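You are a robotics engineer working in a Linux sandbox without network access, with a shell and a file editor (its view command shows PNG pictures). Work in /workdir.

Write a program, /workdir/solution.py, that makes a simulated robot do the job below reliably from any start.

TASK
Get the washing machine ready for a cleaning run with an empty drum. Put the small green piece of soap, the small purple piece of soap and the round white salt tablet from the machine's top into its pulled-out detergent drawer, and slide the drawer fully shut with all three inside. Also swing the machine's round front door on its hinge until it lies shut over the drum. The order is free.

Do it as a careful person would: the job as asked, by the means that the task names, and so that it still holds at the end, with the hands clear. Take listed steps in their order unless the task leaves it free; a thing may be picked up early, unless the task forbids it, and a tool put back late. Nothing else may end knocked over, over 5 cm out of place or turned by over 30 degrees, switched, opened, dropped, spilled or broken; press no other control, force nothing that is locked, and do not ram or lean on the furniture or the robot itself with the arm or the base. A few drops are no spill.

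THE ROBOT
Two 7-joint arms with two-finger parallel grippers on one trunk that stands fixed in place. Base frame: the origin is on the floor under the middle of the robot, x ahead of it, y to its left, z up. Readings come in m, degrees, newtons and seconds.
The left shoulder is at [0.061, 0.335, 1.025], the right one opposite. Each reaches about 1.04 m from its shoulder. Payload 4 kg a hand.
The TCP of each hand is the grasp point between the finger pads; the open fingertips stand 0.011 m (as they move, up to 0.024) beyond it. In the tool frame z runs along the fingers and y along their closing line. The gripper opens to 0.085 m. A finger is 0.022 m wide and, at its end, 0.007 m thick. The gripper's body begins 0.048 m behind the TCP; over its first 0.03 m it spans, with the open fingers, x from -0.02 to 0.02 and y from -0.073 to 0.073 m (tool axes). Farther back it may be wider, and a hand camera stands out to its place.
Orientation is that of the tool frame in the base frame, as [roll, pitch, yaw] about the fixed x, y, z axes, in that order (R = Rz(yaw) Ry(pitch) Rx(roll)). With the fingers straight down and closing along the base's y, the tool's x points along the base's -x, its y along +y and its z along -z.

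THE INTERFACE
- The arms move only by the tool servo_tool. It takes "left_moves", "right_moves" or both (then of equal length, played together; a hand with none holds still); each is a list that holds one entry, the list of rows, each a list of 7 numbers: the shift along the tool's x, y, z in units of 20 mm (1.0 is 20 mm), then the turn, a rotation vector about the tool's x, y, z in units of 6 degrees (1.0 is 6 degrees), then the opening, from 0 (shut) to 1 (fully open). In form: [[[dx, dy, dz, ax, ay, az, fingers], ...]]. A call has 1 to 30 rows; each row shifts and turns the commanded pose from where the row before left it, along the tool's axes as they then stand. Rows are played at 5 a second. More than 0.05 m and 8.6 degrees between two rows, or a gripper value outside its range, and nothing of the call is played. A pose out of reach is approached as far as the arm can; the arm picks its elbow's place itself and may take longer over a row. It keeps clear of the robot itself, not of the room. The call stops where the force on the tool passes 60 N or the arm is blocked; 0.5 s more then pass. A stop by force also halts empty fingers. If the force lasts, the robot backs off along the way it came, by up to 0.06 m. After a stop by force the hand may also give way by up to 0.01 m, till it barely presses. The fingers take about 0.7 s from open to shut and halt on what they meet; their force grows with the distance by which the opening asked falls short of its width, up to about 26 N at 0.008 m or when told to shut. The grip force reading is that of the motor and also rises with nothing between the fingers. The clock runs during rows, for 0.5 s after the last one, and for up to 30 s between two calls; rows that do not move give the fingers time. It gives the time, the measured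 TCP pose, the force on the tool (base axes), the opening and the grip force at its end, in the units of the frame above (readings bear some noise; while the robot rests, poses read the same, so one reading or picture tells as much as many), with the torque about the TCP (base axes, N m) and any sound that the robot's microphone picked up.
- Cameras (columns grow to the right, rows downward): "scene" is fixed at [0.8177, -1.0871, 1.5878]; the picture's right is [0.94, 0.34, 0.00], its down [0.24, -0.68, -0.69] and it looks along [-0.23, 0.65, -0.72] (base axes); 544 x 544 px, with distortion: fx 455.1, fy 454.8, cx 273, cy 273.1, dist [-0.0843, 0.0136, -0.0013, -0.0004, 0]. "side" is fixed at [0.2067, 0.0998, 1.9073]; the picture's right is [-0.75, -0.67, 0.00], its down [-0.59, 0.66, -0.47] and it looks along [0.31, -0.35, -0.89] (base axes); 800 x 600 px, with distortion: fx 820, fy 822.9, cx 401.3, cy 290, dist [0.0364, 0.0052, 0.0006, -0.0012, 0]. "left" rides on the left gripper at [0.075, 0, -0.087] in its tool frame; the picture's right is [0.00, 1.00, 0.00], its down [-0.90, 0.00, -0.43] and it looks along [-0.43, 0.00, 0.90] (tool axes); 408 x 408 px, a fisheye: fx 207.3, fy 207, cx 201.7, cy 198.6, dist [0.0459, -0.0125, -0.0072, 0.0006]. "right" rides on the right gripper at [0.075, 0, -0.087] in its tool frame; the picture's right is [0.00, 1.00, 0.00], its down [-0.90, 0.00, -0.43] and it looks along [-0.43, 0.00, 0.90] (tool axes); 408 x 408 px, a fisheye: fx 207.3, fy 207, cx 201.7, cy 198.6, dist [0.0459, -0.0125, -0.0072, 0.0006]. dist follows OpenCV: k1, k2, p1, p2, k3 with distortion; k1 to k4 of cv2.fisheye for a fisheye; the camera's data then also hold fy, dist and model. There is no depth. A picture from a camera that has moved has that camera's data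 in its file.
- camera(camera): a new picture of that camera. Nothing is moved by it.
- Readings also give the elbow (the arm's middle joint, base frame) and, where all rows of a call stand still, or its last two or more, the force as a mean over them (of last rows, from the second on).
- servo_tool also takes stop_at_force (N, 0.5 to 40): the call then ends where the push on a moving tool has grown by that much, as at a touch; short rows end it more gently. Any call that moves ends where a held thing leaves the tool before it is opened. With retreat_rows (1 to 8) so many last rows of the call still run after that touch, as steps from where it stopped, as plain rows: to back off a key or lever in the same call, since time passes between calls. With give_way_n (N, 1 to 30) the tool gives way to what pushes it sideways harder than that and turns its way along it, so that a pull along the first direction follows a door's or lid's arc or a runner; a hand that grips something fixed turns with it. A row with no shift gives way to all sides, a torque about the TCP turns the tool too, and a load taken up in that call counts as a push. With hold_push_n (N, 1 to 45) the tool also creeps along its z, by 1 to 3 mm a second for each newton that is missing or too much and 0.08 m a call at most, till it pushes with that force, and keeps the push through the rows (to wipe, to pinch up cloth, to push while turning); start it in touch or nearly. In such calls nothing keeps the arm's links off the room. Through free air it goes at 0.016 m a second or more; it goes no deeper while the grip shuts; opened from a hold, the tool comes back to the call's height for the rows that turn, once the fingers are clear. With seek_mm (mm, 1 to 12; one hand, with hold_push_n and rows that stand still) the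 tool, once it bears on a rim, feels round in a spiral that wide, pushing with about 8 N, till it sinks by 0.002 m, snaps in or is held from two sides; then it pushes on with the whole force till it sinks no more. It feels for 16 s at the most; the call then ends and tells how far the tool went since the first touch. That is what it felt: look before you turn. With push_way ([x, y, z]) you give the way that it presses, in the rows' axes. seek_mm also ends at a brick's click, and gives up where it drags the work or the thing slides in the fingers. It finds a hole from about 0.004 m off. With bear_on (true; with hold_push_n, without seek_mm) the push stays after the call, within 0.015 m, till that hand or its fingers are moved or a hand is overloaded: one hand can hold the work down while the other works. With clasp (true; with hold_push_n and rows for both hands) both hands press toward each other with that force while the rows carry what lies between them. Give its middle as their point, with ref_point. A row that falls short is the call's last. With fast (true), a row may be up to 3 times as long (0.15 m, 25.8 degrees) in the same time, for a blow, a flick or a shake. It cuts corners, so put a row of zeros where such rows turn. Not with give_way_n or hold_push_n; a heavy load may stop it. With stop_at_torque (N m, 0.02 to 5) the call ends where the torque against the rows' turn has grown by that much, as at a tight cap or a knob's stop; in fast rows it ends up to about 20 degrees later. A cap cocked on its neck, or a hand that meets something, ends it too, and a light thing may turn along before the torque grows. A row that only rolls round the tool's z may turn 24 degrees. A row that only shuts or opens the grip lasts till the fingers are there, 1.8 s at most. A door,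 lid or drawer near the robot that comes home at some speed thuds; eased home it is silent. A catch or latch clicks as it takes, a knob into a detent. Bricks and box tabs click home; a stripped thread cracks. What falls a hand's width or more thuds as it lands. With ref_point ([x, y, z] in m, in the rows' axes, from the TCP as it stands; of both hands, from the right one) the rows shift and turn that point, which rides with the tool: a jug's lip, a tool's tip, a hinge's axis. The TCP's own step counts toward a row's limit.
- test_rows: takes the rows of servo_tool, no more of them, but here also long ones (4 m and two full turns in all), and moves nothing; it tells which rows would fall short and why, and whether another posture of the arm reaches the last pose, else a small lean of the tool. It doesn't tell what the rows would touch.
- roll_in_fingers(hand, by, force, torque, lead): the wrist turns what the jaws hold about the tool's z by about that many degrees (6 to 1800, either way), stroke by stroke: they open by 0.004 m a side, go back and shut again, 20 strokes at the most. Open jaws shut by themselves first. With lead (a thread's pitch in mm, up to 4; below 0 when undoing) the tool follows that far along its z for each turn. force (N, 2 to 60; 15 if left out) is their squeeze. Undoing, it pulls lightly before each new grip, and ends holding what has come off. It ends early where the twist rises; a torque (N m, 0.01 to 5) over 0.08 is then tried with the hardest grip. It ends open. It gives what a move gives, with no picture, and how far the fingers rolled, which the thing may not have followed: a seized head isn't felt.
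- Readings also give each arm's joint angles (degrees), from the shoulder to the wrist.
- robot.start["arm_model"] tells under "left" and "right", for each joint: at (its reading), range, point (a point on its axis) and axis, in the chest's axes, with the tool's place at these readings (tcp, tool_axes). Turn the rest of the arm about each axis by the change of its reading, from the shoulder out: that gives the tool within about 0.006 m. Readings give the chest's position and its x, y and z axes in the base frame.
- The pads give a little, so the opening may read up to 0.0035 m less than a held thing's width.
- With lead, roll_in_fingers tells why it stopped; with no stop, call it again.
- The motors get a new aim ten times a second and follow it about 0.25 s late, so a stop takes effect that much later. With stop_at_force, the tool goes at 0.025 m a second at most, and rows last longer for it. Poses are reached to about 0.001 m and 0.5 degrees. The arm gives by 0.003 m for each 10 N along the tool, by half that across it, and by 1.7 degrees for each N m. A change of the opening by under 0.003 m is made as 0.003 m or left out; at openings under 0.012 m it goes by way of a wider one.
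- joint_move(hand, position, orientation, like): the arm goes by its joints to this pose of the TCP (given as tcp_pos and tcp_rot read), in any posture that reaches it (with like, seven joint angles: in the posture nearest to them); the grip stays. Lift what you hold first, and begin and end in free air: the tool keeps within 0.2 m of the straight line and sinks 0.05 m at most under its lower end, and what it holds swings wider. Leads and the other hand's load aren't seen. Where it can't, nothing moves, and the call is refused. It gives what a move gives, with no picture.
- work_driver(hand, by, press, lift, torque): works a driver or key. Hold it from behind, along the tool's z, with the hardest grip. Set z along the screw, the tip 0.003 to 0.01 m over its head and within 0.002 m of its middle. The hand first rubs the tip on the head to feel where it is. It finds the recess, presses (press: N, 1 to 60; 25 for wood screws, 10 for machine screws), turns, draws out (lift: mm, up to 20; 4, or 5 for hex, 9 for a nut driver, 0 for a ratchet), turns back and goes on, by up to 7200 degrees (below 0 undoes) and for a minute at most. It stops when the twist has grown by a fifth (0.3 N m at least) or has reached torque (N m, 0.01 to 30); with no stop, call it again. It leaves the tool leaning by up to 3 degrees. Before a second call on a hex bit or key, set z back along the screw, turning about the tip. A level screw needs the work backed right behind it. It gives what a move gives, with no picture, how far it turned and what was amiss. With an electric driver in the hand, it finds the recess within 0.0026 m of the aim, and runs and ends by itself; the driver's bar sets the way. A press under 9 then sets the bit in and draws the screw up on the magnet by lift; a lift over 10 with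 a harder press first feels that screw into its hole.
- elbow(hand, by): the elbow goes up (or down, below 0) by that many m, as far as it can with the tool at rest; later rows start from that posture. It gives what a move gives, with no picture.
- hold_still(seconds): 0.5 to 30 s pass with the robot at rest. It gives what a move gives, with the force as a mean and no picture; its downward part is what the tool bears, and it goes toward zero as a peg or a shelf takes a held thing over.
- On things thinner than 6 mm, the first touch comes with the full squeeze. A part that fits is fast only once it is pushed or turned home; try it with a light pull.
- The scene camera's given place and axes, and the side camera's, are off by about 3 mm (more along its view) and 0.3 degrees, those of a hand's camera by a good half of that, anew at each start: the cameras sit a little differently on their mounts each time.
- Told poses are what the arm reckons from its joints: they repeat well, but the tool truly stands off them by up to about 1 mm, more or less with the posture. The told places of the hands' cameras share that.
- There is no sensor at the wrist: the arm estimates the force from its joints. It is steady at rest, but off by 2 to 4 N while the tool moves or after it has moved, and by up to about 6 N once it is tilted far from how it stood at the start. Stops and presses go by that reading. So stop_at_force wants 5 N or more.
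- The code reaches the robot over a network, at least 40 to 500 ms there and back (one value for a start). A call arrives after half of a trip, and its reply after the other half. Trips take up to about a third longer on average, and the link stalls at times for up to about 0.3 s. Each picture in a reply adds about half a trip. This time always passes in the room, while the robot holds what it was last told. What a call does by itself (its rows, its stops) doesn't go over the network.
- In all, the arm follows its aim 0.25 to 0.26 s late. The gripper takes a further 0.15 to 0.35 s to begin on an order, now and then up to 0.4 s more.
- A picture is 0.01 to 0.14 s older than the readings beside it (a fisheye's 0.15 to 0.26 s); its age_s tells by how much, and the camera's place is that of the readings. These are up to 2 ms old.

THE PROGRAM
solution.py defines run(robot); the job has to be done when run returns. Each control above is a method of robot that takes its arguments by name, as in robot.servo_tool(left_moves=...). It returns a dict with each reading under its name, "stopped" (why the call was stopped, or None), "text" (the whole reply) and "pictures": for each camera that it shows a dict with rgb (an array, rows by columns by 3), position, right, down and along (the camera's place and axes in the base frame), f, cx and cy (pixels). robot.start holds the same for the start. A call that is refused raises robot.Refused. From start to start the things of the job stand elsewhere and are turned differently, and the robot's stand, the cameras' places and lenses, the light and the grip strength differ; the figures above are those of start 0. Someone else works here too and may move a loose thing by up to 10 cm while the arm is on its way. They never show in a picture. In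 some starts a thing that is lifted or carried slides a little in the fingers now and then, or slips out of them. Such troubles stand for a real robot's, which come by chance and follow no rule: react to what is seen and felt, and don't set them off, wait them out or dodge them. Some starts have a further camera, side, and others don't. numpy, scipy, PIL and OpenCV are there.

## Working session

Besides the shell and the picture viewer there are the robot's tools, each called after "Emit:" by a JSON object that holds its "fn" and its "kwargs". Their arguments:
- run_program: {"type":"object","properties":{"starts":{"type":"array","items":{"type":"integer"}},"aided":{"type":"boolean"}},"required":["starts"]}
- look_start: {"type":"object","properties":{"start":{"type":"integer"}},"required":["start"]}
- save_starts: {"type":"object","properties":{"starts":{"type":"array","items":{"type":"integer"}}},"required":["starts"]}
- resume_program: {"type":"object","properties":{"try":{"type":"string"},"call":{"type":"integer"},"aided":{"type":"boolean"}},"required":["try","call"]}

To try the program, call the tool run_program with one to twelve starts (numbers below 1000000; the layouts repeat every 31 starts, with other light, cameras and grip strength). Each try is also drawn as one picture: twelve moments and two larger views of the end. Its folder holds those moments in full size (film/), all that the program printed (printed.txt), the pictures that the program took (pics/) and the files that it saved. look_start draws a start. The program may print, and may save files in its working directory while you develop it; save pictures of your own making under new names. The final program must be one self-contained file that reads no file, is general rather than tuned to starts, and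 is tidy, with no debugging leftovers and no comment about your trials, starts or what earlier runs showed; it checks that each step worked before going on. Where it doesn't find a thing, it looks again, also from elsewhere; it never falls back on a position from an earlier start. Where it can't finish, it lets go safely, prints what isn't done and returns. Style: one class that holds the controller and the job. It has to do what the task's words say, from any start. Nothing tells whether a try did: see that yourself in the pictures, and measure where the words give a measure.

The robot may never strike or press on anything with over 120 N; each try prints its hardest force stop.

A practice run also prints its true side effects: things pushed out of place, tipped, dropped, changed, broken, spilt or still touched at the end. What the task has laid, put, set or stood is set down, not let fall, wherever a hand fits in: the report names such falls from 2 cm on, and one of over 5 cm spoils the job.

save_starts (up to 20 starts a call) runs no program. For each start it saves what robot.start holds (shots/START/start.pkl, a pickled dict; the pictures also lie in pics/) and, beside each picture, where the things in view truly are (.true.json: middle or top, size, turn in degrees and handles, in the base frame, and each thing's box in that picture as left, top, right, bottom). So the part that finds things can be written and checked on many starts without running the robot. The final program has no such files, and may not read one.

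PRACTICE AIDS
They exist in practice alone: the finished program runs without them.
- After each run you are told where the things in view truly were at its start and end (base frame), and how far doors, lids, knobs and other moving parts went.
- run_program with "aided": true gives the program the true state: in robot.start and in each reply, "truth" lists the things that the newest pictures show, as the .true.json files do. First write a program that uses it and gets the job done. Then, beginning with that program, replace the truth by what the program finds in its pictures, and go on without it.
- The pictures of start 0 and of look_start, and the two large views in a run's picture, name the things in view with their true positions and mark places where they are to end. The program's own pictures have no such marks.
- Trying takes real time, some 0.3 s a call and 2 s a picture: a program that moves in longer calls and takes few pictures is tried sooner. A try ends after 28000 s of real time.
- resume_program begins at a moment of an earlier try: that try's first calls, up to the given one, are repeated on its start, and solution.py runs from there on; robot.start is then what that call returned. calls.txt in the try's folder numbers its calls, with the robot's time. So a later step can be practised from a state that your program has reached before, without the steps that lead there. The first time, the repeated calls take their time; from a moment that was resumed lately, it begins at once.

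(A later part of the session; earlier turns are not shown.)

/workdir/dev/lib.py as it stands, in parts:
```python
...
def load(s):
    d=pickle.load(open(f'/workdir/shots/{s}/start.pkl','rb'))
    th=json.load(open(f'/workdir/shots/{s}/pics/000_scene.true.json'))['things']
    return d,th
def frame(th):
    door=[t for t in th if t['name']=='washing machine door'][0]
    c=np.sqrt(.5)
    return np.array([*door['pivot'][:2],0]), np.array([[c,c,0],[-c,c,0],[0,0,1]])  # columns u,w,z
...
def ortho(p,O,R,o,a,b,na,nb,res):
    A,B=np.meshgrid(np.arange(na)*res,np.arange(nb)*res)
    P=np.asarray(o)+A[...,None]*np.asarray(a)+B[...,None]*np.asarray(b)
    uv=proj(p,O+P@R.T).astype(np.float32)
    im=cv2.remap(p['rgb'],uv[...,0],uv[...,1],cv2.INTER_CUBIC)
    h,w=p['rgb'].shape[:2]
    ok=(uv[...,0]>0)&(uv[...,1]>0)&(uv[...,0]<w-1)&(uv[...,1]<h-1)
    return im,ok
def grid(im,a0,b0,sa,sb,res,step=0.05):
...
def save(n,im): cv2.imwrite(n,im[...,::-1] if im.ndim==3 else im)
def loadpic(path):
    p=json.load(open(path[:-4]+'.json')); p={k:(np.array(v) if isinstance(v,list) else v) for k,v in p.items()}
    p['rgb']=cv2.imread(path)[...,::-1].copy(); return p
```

View /workdir/dev/hand.png

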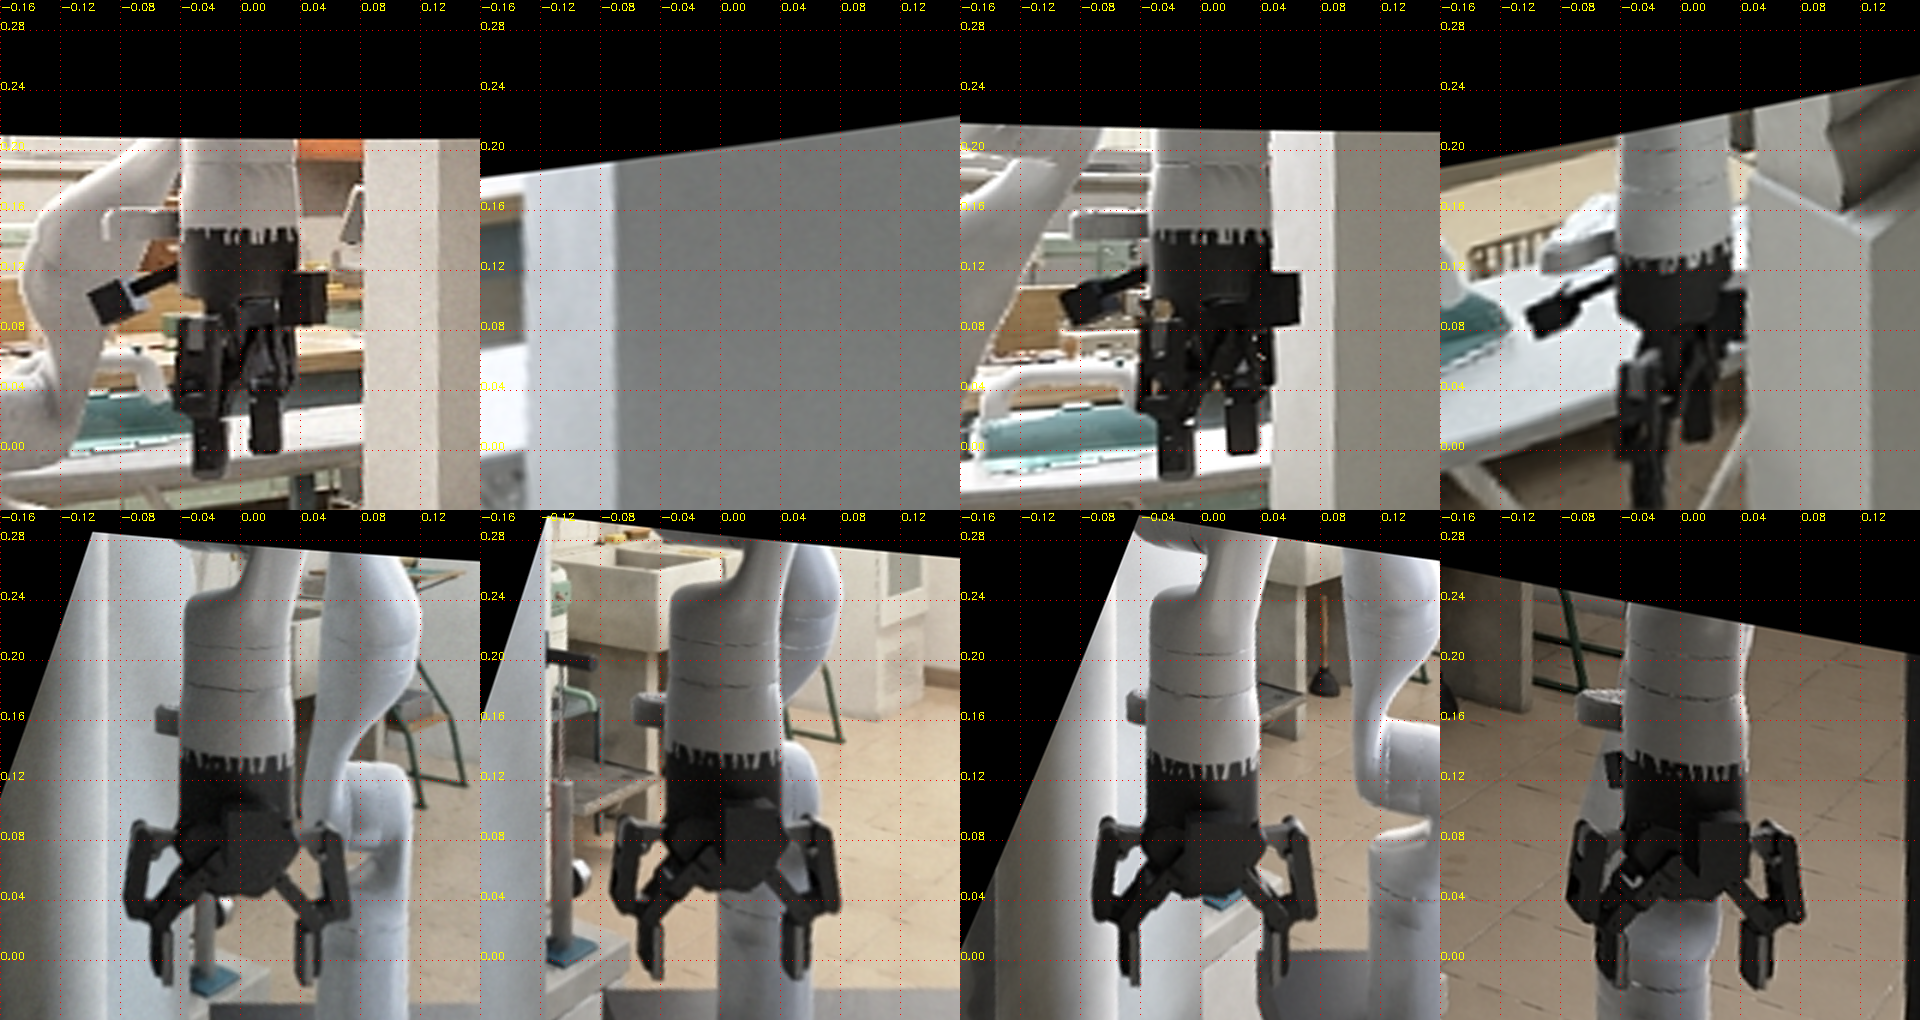

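```bash
cd /workdir; python3 - <<'E'
import pickle,numpy as np
for s in range(0,40,3):
    d=pickle.load(open(f'shots/{s}/start.pkl','rb'))
    print(s,d['right_joint angles'],d['right_elbow'],'|',d['left_joint angles'],d['left_elbow'])
E
cat > dev/base.py <<'E'
import numpy as np
from scipy.spatial.transform import Rotation as Rot
class B:
    def __init__(s,robot):
        s.r=robot; s.last=robot.start; s.op={'left':1.,'right':1.}
        th=[t for t in robot.start['truth']]
        s.th=th
        door=[t for t in th if t['name']=='washing machine door'][0]
        c=np.sqrt(.5); s.O=np.array([*door['pivot'][:2],0]); s.R=np.array([[c,c,0],[-c,c,0],[0,0,1]])
    def pose(s,h='right'):
        return np.array(s.last[h+'_tcp_pos']),Rot.from_euler('xyz',s.last[h+'_tcp_rot'],degrees=True).as_matrix()
    def W(s,p): return s.O+s.R@np.array(p,float)
    def ori(s,head,tilt):
        return s.R@Rot.from_euler('z',head,degrees=True).as_matrix()@Rot.from_euler('y',-tilt,degrees=True).as_matrix()@np.diag([1.,-1,-1])
    def go(s,p,R=None,op=None,h='right',step=0.03,**kw):
        p0,R0=s.pose(h)
        if R is None: R=R0
        if op is not None: s.op[h]=op
        rv=Rot.from_matrix(R0.T@R).as_rotvec()
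        n=int(max(1,np.ceil(np.linalg.norm(p-p0)/step),np.ceil(np.degrees(np.linalg.norm(rv))/7.5)))
        rows=[]
        for i in range(n):
            Ri=R0@Rot.from_rotvec(rv*i/n).as_matrix()
            rows.append([*(Ri.T@(p-p0)/n/0.02),*(np.degrees(rv)/n/6),s.op[h]])
        rows=[[float(x) for x in r] for r in rows]
        for i in range(0,n,30):
            s.last=s.r.servo_tool(**{h+'_moves':[rows[i:i+30]]},**kw)
        p1,R1=s.pose(h)
        print(h,'t',s.last['time'],'err mm',np.round((p1-p)*1000,1),'deg %.2f'%np.degrees(Rot.from_matrix(R1.T@R).magnitude()),'stop',s.last['stopped'],'q',s.last[h+'_joint angles'],'elbowM',np.round((np.array(s.last[h+'_elbow'])-s.O)@s.R,2),'F',s.last[h+'_wrist_force'],list(s.last['pictures']))
    def cam(s,c='right'):
        return s.r.camera(camera=c)
E
cat dev/base.py > solution.py; cat >> solution.py <<'E'
def run(robot):
    s=B(robot)
    p,R=s.pose('left')
    if p[1]<0.2:
        s.go(np.array([0.33,p[1]+0.03,1.15]),h='left')
        s.go(np.array([0.30,0.25,1.15]),h='left')
    s.go(s.W([0.12,-0.12,1.12]),s.ori(-60,0))
    print(s.last['text'])
    s.go(s.W([0.12,-0.02,1.15]),s.ori(45,25)); r=s.cam(); print(r['text'], r.keys())
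    s.go(s.W([0.15,0.2,1.15]),s.ori(60,35)); s.cam()
    for t in s.th:
        if t['name'] in('salt tablet','soap end'):
            c=(np.array(t['centre'])-s.O)@s.R
            d=np.linalg.norm(np.array(t['centre'][:2])-[0.06,-0.335])
            tilt=20 if d<0.75 else 45
            s.go(s.W([max(c[0],0.03),c[1]-0.03,0.96]),s.ori(70 if c[0]<0.1 else 50,tilt)); s.cam()
    s.go(s.W([0.04,-0.06,1.0]),s.ori(0,15)); s.cam()
    s.go(s.W([0.04,-0.06,0.90]),s.ori(0,0)); s.cam(); s.cam('scene')
    s.go(s.W([0.04,-0.13,0.90]),s.ori(70,25)); s.cam()
    s.go(s.W([0.04,-0.2,0.90]),s.ori(0,0)); s.cam()
    s.go(s.W([0.1,-0.15,0.92]),s.ori(-60,0)); s.cam()
    s.go(s.W([0.2,-0.22,0.85]),s.ori(-45,0)); s.cam()
    s.go(s.W([0.25,-0.22,0.85]),s.ori(30,30)); s.cam()
E
```

```text
0 [46.6, 17.1, 85.6, 84.5, -17.1, 93.9, -142.3] [0.157, -0.2439, 1.4251] | [12.3, 25.8, 45.9, 70.8, -18.2, 90.4, -149.7] [0.2439, 0.297, 1.4019]
3 [-11.0, 21.5, 30.1, 82.6, -10.8, 78.8, -138.5] [0.2131, -0.366, 1.415] | [35.6, 45.0, -5.6, 36.1, 4.0, 99.0, 141.0] [0.3051, 0.1611, 1.3231]
6 [24.6, 30.3, 63.1, 78.1, -26.7, 87.3, -143.8] [0.2609, -0.248, 1.385] | [41.0, 32.8, -0.2, 41.9, 0.1, 105.3, 138.8] [0.235, 0.1849, 1.3789]
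9 [-78.4, -21.2, -40.1, 103.6, -13.5, 92.8, -140.4] [0.022, -0.178, 1.4159] | [18.7, 29.7, 56.1, 78.5, -24.3, 84.4, -143.9] [0.264, 0.27, 1.3878]
12 [26.4, 13.5, 62.3, 89.1, -11.9, 84.7, -143.6] [0.1558, -0.292, 1.433] | [21.2, 4.7, 40.5, 85.3, -3.0, 91.0, -160.9] [0.0989, 0.322, 1.444]
15 [-3.0, 7.5, 32.7, 83.5, -4.0, 90.1, -144.5] [0.118, -0.3389, 1.4411] | [57.2, 22.1, 15.0, 78.0, -5.8, 80.6, 137.6] [0.1511, 0.1989, 1.414]
18 [52.6, 12.2, 86.5, 87.8, -12.2, 91.5, -146.4] [0.1269, -0.261, 1.4351] | [43.2, 35.8, 0.5, 36.5, -0.3, 107.7, 137.1] [0.2429, 0.166, 1.3659]
21 [27.6, 15.8, 63.6, 78.2, -14.1, 94.5, -145.9] [0.1699, -0.282, 1.4281] | [40.1, 31.6, -0.5, 44.0, 0.3, 104.4, 139.6] [0.232, 0.192, 1.3831]
24 [-5.6, 26.0, 39.9, 75.7, -16.4, 84.0, -135.7] [0.2469, -0.355, 1.4008] | [39.6, 49.4, -2.5, 29.5, 1.9, 101.2, 139.1] [0.3091, 0.1309, 1.299]
27 [9.8, 15.4, 49.2, 87.3, -11.7, 82.6, -140.1] [0.176, -0.3181, 1.429] | [49.3, 24.1, 0.1, 74.0, -0.1, 81.9, 130.8] [0.1756, 0.203, 1.409]
30 [-3.8, 18.7, 41.6, 80.2, -12.3, 85.7, -135.2] [0.198, -0.346, 1.4221] | [13.4, 26.4, 46.4, 75.1, -18.9, 86.1, -148.7] [0.248, 0.2928, 1.3989]
33 [-27.0, 20.6, 16.4, 80.7, -5.9, 79.5, -136.5] [0.191, -0.4031, 1.4179] | [48.1, 38.0, 3.3, 47.2, -2.0, 94.8, 134.3] [0.2371, 0.1401, 1.356]
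36 [30.5, 18.1, 66.0, 88.5, -16.5, 84.1, -143.8] [0.1823, -0.269, 1.4229] | [18.7, 4.7, 39.4, 83.7, -3.0, 92.6, -159.5] [0.0991, 0.324, 1.4441]
39 [5.3, 20.3, 41.4, 86.1, -13.5, 78.6, -143.0] [0.2101, -0.3229, 1.418] | [38.5, 48.6, -2.6, 26.5, 2.0, 104.9, 140.3] [0.3101, 0.1381, 1.3031]
```

Emit:
{"fn": "run_program", "kwargs": {"starts": [2], "aided": true}}

```text
start 2: the program ran to its end; ended at 37 s after 28 calls; force stops 0; side effects: none; picture: runs/003_start2/film.png
truly, at the start (base frame, m): salt tablet middle [0.511, -0.144, 0.858], turned 80.0 degrees; detergent drawer top [0.448, -0.269, 0.72], turned -45.0 degrees; soap end middle [0.621, -0.182, 0.857], turned -123.0 degrees; soap end middle [0.668, 0.026, 0.857], turned 51.0 degrees; detergent drawer middle [0.436, -0.281, 0.748], slid to 0.15 (shut 0.0, open 0.16); washing machine door middle [0.412, -0.422, 0.44], turned to 60.0 degrees (shut 0.0, open 150.0); iron plug middle [0.51, 0.268, 0.948], turned -135.0 degrees; washing machine programme dial middle [0.646, -0.396, 0.765], turned to -0.0 degrees (shut 0.0, open 315.0); washing machine cord middle [0.802, -0.12, 0.83]
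truly, at the end (base frame, m): salt tablet middle [0.511, -0.144, 0.858], turned 80.0 degrees; detergent drawer top [0.448, -0.269, 0.72], turned -45.0 degrees; soap end middle [0.621, -0.182, 0.857], turned -123.0 degrees; soap end middle [0.668, 0.026, 0.857], turned 51.0 degrees; detergent drawer middle [0.436, -0.281, 0.748], slid to 0.15 (shut 0.0, open 0.16); washing machine door middle [0.412, -0.422, 0.44], turned to 60.0 degrees (shut 0.0, open 150.0); washing machine programme dial middle [0.646, -0.396, 0.765], turned to -0.0 degrees (shut 0.0, open 315.0); washing machine temperature button middle [0.721, -0.462, 0.752], slid to -0.0 (shut 0.0, open 0.003); washing machine plug middle [0.579, -0.338, 0.685], turned -149.0 degrees; iron plug middle [0.51, 0.268, 0.948], turned -135.0 degrees; washing machine start button middle [0.788, -0.527, 0.742], slid to -0.0 (shut 0.0, open 0.003)
truly, parts that move: detergent drawer slides from 0 (shut) to 160 (open) mm: 150 at the start, 150 to 150 on the way, 150 at the end; washing machine door turns from 0 (shut) to 150 (open) degrees: 60 at the start, 60 to 60 on the way, 60 at the end; washing machine programme dial turns from 0 (shut) to 315 (open) degrees: -0 at the start, -0 to -0 on the way, -0 at the end; washer tap turns from 0 (shut) to 170 (open) degrees: -0 at the start, -0 to -0 on the way, -0 at the end; washing machine temperature button slides from 0 (shut) to 3 (open) mm: -0 at the start, -0 to -0 on the way, -0 at the end; washing machine start button slides from 0 (shut) to 3 (open) mm: -0 at the start, -0 to -0 on the way, -0 at the end
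0.05]
left_finger_gap: 0.0853
left_gripper_force: 0.0
left_joint angles: [7.9, -8.2, -8.4, 94.7, -1.2, 93.4, 163.7]
left_elbow: [0.0009, 0.3439, 1.4411]
right_tcp_pos: [0.4559, -0.3704, 1.1199]
right_tcp_rot: [-179.9, -0.3, -105.0]
right_wrist_force: [2.6, 1.9, -1.9]
right_torque: [-0.32, 0.36, -0.3]
right_finger_gap: 0.0853
right_gripper_force: 0.1
right_joint angles: [19.2, 12.0, 32.3, 80.8, -6.1, 88.9, -92.3]
right_elbow: [0.1479, -0.3059, 1.436]
right joints allow a turn about the tool's z of: [90.0, -270.0]
chest position: [0.0, 0.0001, 1.0249]
chest axes: [[1.0, 0.0, -0.0001], [0.0, 1.0, 0.0], [0.0001, 0.0, 1.0]]
right t 10.8 err mm [-0.2 -1.   0.4] deg 0.40 stop None q [21.1, 2.8, 17.7, 89.8, 0.6, 62.6, -4.2] elbowM [-0.17 -0.35  1.45] F [-0.6, 2.1, 2.2] []
taken dict_keys(['stopped', 'text', 'taken', 'truth', 'pictures'])
right t 13.0 err mm [-1.1  1.6 -0.2] deg 0.30 stop None q [22.3, 24.1, 14.0, 67.4, -9.9, 54.4, 7.0] elbowM [-0.12 -0.21  1.41] F [-1.9, 0.6, 2.5] []
right t 15.5 err mm [ 0.8 -1.2  0. ] deg 0.36 stop None q [21.4, 15.2, 7.9, 109.9, -9.8, 35.5, 18.1] elbowM [-0.14 -0.27  1.43] F [0.9, 2.1, 2.4] []
right t 16.8 err mm [ 0.2 -0.4 -0.6] deg 0.22 stop None q [26.3, 25.2, 16.5, 95.2, -6.8, 40.9, -3.3] elbowM [-0.13 -0.2   1.41] F [0.5, 1.8, 1.0] []
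right t 18.8 err mm [-0.7  0.6 -0.8] deg 0.38 stop None q [31.8, 41.7, 10.1, 65.0, -7.7, 53.9, 3.1] elbowM [-0.12 -0.1   1.34] F [-0.5, 1.6, 1.4] []
right t 21.9 err mm [ 0.4 -1.2  0.2] deg 0.23 stop None q [50.9, 9.5, 37.5, 108.8, 8.3, 56.2, -63.4] elbowM [-0.19 -0.3   1.44] F [1.5, 0.6, 0.8] []
right t 23.4 err mm [ 0.4  0.7 -0.3] deg 0.14 stop None q [33.6, 22.9, 33.4, 111.3, -16.0, 50.3, -36.9] elbowM [-0.15 -0.21  1.41] F [1.1, 1.3, -0.7] []
right t 26.8 err mm [-0.3  0.1  0. ] deg 0.14 stop None q [-23.2, 6.7, -11.7, 140.0, -46.0, 18.6, 79.0] elbowM [-0.14 -0.36  1.44] F [-1.2, 0.2, 1.6] []
right t 29.8 err mm [-0.3 -0.6  0.6] deg 0.37 stop None q [12.9, 9.9, 24.7, 127.7, -6.0, 43.7, -29.5] elbowM [-0.14 -0.31  1.44] F [1.2, 0.0, 1.6] []
right t 32.1 err mm [ 0.5  0.5 -0.2] deg 0.22 stop None q [21.5, 18.5, 37.3, 113.6, -14.0, 52.2, -81.7] elbowM [-0.13 -0.25  1.42] F [0.8, 1.6, 0.8] []
right t 33.8 err mm [ 0.2 -0.1 -0.2] deg 0.33 stop None q [-3.3, 31.3, 29.4, 108.9, -20.8, 45.4, -45.9] elbowM [-0.02 -0.23  1.38] F [0.9, 3.0, -0.6] []
right t 36.6 err mm [ 0.3 -0.3  0.3] deg 0.48 stop None q [-44.8, 27.2, -17.4, 129.5, 0.3, -5.0, 15.9] elbowM [ 0.   -0.38  1.4 ] F [-0.9, 1.2, 1.0] []
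```

```bash
cd /workdir; ls runs/003_start2 runs/003_start2/pics | head -80; head -20 runs/003_start2/printed.txt; head -8 runs/003_start2/calls.txt; cat > dev/mont.py <<'E'
import sys,cv2,numpy as np
def mont(files,out,cols=4,size=480):
    ims=[]
    for f in files:
        im=cv2.imread(f); im=cv2.resize(im,(size,size),interpolation=cv2.INTER_CUBIC); cv2.putText(im,f.split('/')[-1][:-4],(3,14),0,0.5,(0,255,255),1); ims.append(im)
    while len(ims)%cols: ims.append(np.zeros_like(ims[0]))
    cv2.imwrite(out,np.vstack([np.hstack(ims[i:i+cols]) for i in range(0,len(ims),cols)]))
if __name__=='__main__': mont(sys.argv[4:],sys.argv[1],int(sys.argv[2]),int(sys.argv[3]))
E
python3 dev/mont.py dev/m.png 4 490 $(ls runs/003_start2/pics/*.png | grep -v 000_)
```

```text
runs/003_start2:
calls.txt
film
film.png
pics
printed.txt
solution.py

runs/003_start2/pics:
000_left.json
000_left.png
000_right.json
000_right.png
000_scene.json
000_scene.png
000_side.json
000_side.png
006_right.json
006_right.png
009_right.json
009_right.png
011_right.json
011_right.png
013_right.json
013_right.png
016_right.json
016_right.png
018_right.json
018_right.png
020_right.json
020_right.png
021_scene.json
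021_scene.png
023_right.json
023_right.png
026_right.json
026_right.png
028_right.json
028_right.png
030_right.json
030_right.png
033_right.json
033_right.png
left t 1.6 err mm [-0.1  0.4  0. ] deg 0.20 stop None q [40.8, 24.3, -25.5, 58.7, 10.4, 98.9, 117.3] elbowM [-0.49  0.11  1.41] F [1.8, 1.5, -1.1] []
left t 4.3 err mm [-0.5 -0.1 -0.1] deg 0.22 stop None q [7.8, -8.3, -8.1, 94.8, -1.4, 93.3, 164.1] elbowM [-0.71  0.06  1.44] F [1.9, 2.4, -1.3] []
right t 7.1 err mm [-0.1  0.3 -0.1] deg 0.32 stop None q [19.2, 12.0, 32.3, 80.8, -6.1, 88.9, -92.3] elbowM [-0.14 -0.29  1.44] F [2.6, 1.9, -1.9] []
time: 7.1
left_tcp_pos: [0.2997, 0.2494, 1.1499]
left_tcp_rot: [-180.0, -0.1, -180.0]
left_wrist_force: [1.1, 2.4, -0.9]
left_torque: [-0.24, 0.08, 0.05]
left_finger_gap: 0.0853
left_gripper_force: 0.0
left_joint angles: [7.9, -8.2, -8.4, 94.7, -1.2, 93.4, 163.7]
left_elbow: [0.0009, 0.3439, 1.4411]
right_tcp_pos: [0.4559, -0.3704, 1.1199]
right_tcp_rot: [-179.9, -0.3, -105.0]
right_wrist_force: [2.6, 1.9, -1.9]
right_torque: [-0.32, 0.36, -0.3]
right_finger_gap: 0.0853
right_gripper_force: 0.1
right_joint angles: [19.2, 12.0, 32.3, 80.8, -6.1, 88.9, -92.3]
right_elbow: [0.1479, -0.3059, 1.436]
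1 1.6 s servo_tool
2 4.3 s servo_tool
3 7.1 s servo_tool
4 10.8 s servo_tool
5 10.8 s camera
6 13.0 s servo_tool
7 13.1 s camera
8 15.5 s servo_tool
```

View /workdir/dev/m.png

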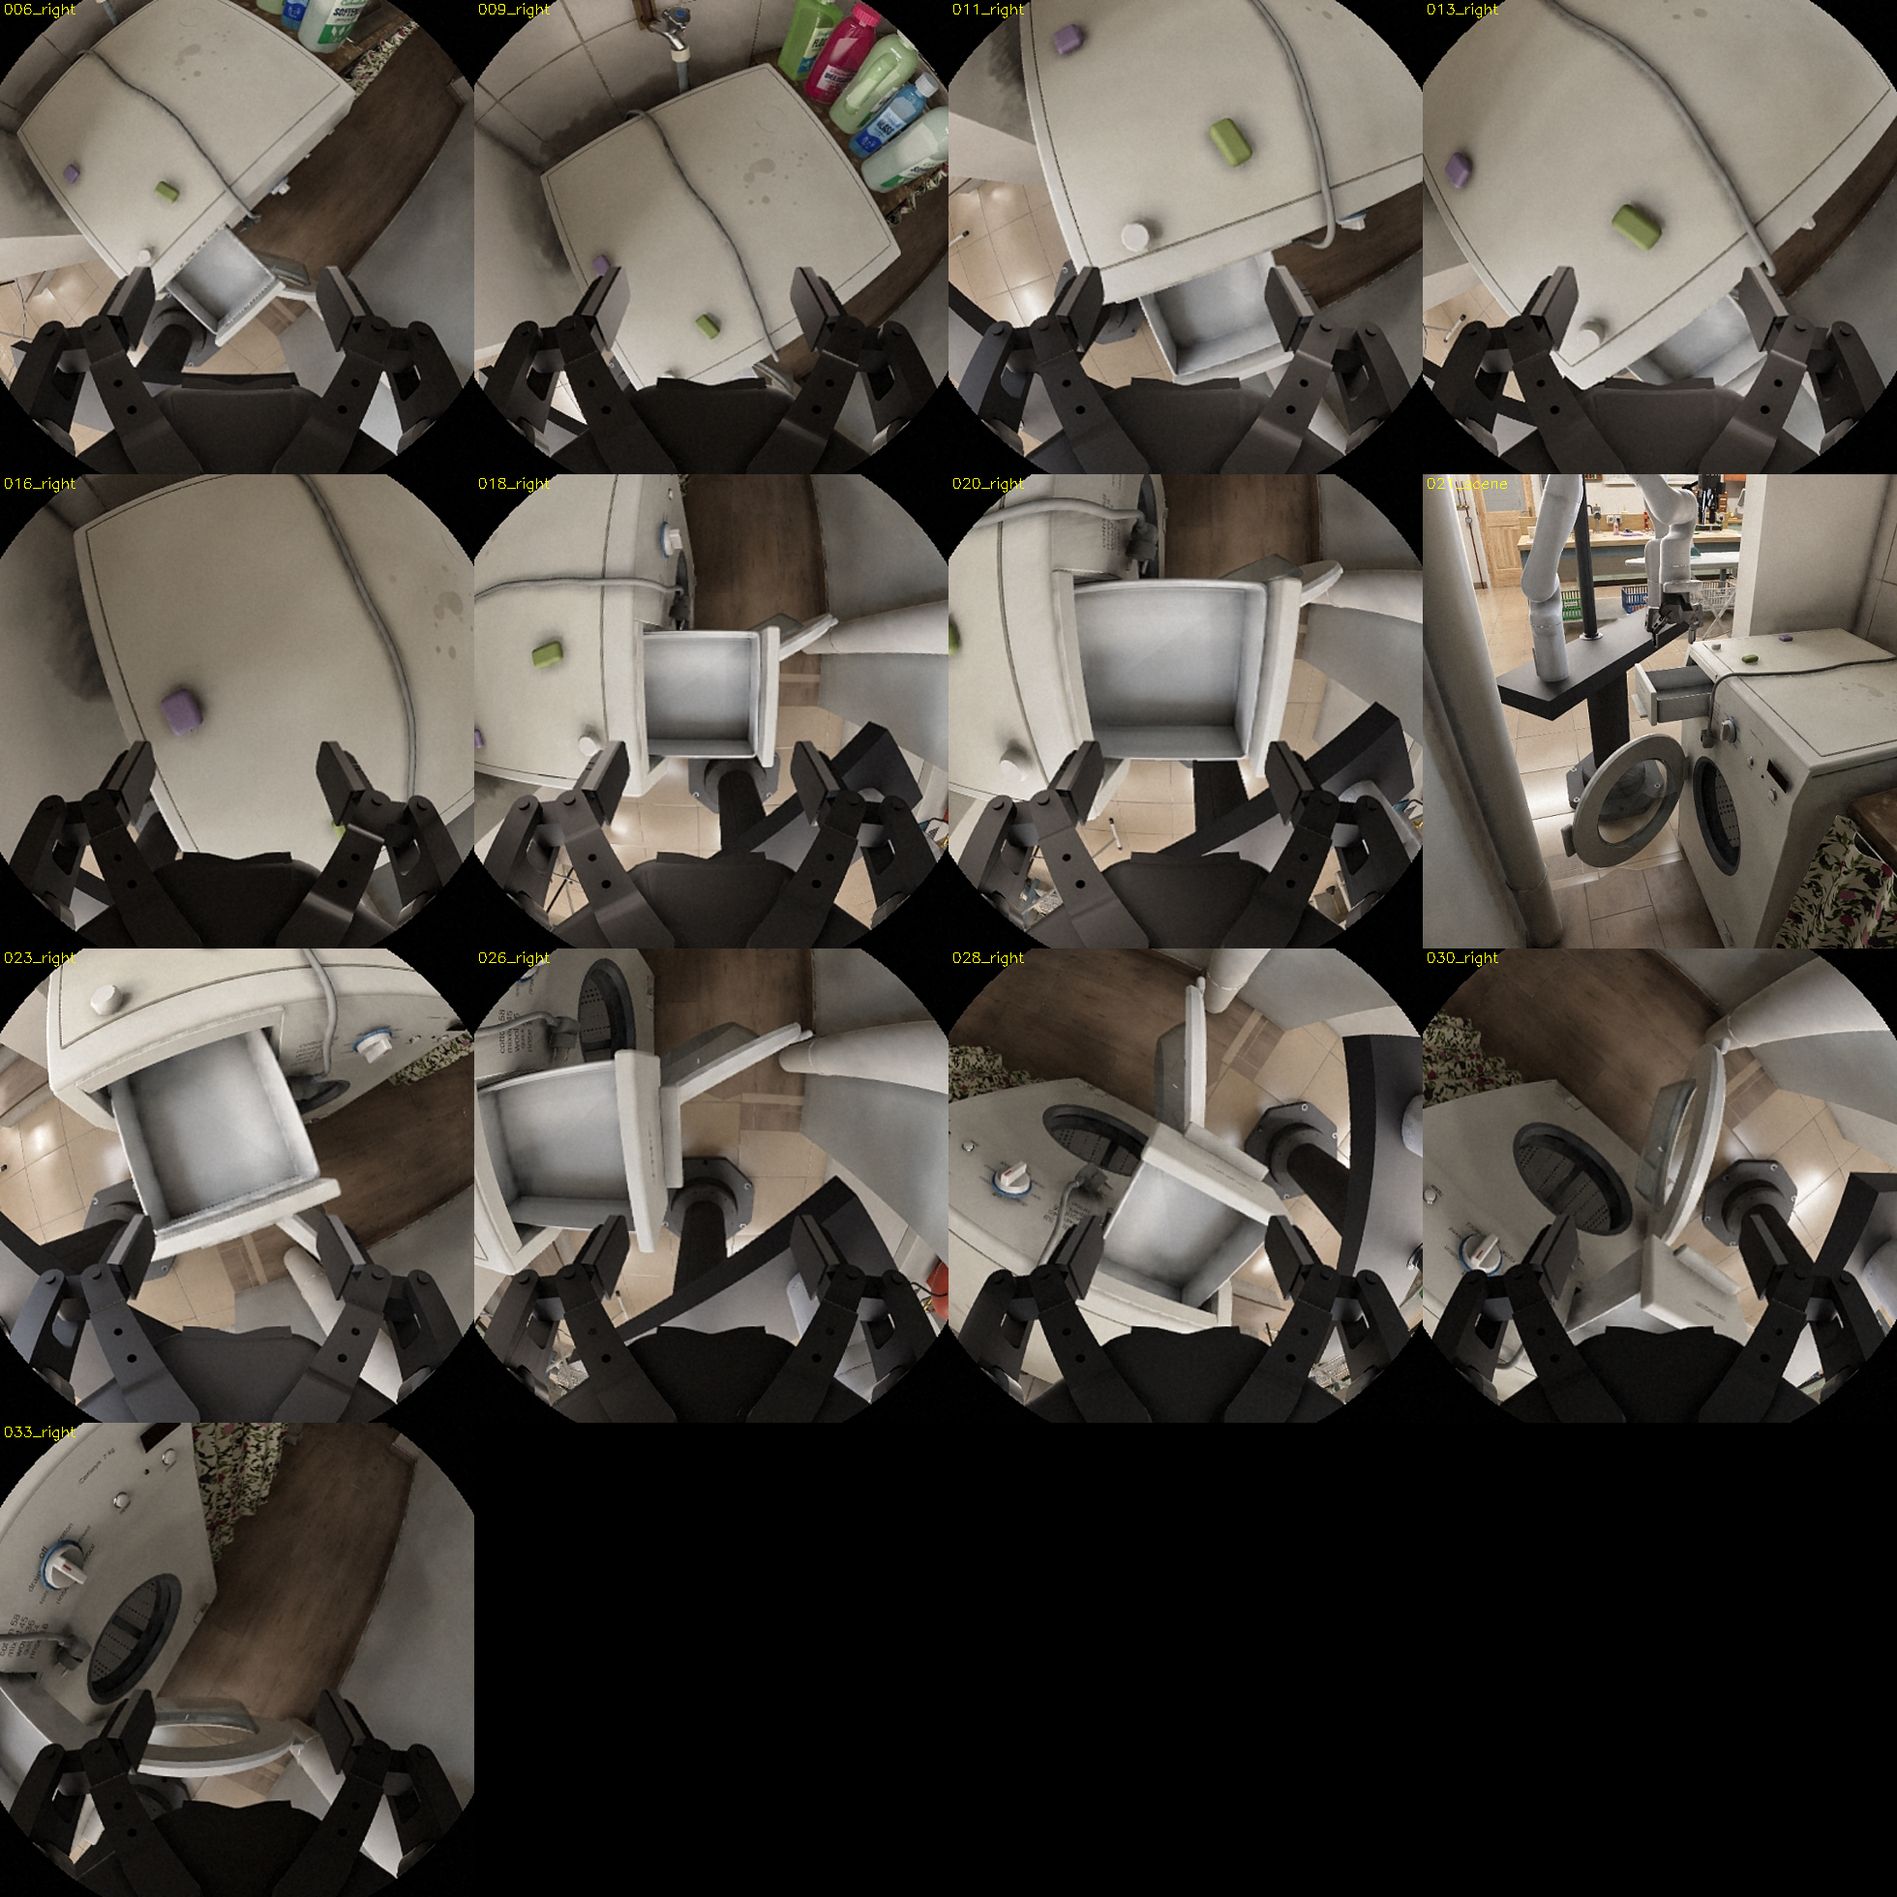

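```bash
cd /workdir/dev; cat > o6.py <<'E'
from lib import *
d,th=load(2);O,R=frame(th)
P={n:loadpic(f'../runs/003_start2/pics/{n}_right.png') for n in('018','020','023','026','028','030','033','011')}
rows=[]
for z in(0.785,0.80):
    rows.append(np.hstack([grid(ortho(P[n],O,R,(-0.09,0.08,z),(1,0,0),(0,-1,0),490,520,0.0005)[0],-0.09,0.08,1,-1,0.0005,0.02) for n in('018','020','023','026')]))
save('dr.png',np.vstack(rows))
for n in P: print(n,np.round((P[n]['position']-O)@R,3))
E
python3 o6.py
```

```text
018 [ 0.091 -0.061  1.104]
020 [ 0.114 -0.06   0.987]
023 [ 0.049 -0.101  1.011]
026 [ 0.114 -0.202  0.988]
028 [ 0.136 -0.215  1.007]
030 [ 0.253 -0.274  0.937]
033 [ 0.267 -0.211  0.963]
011 [0.043 0.086 1.068]
```

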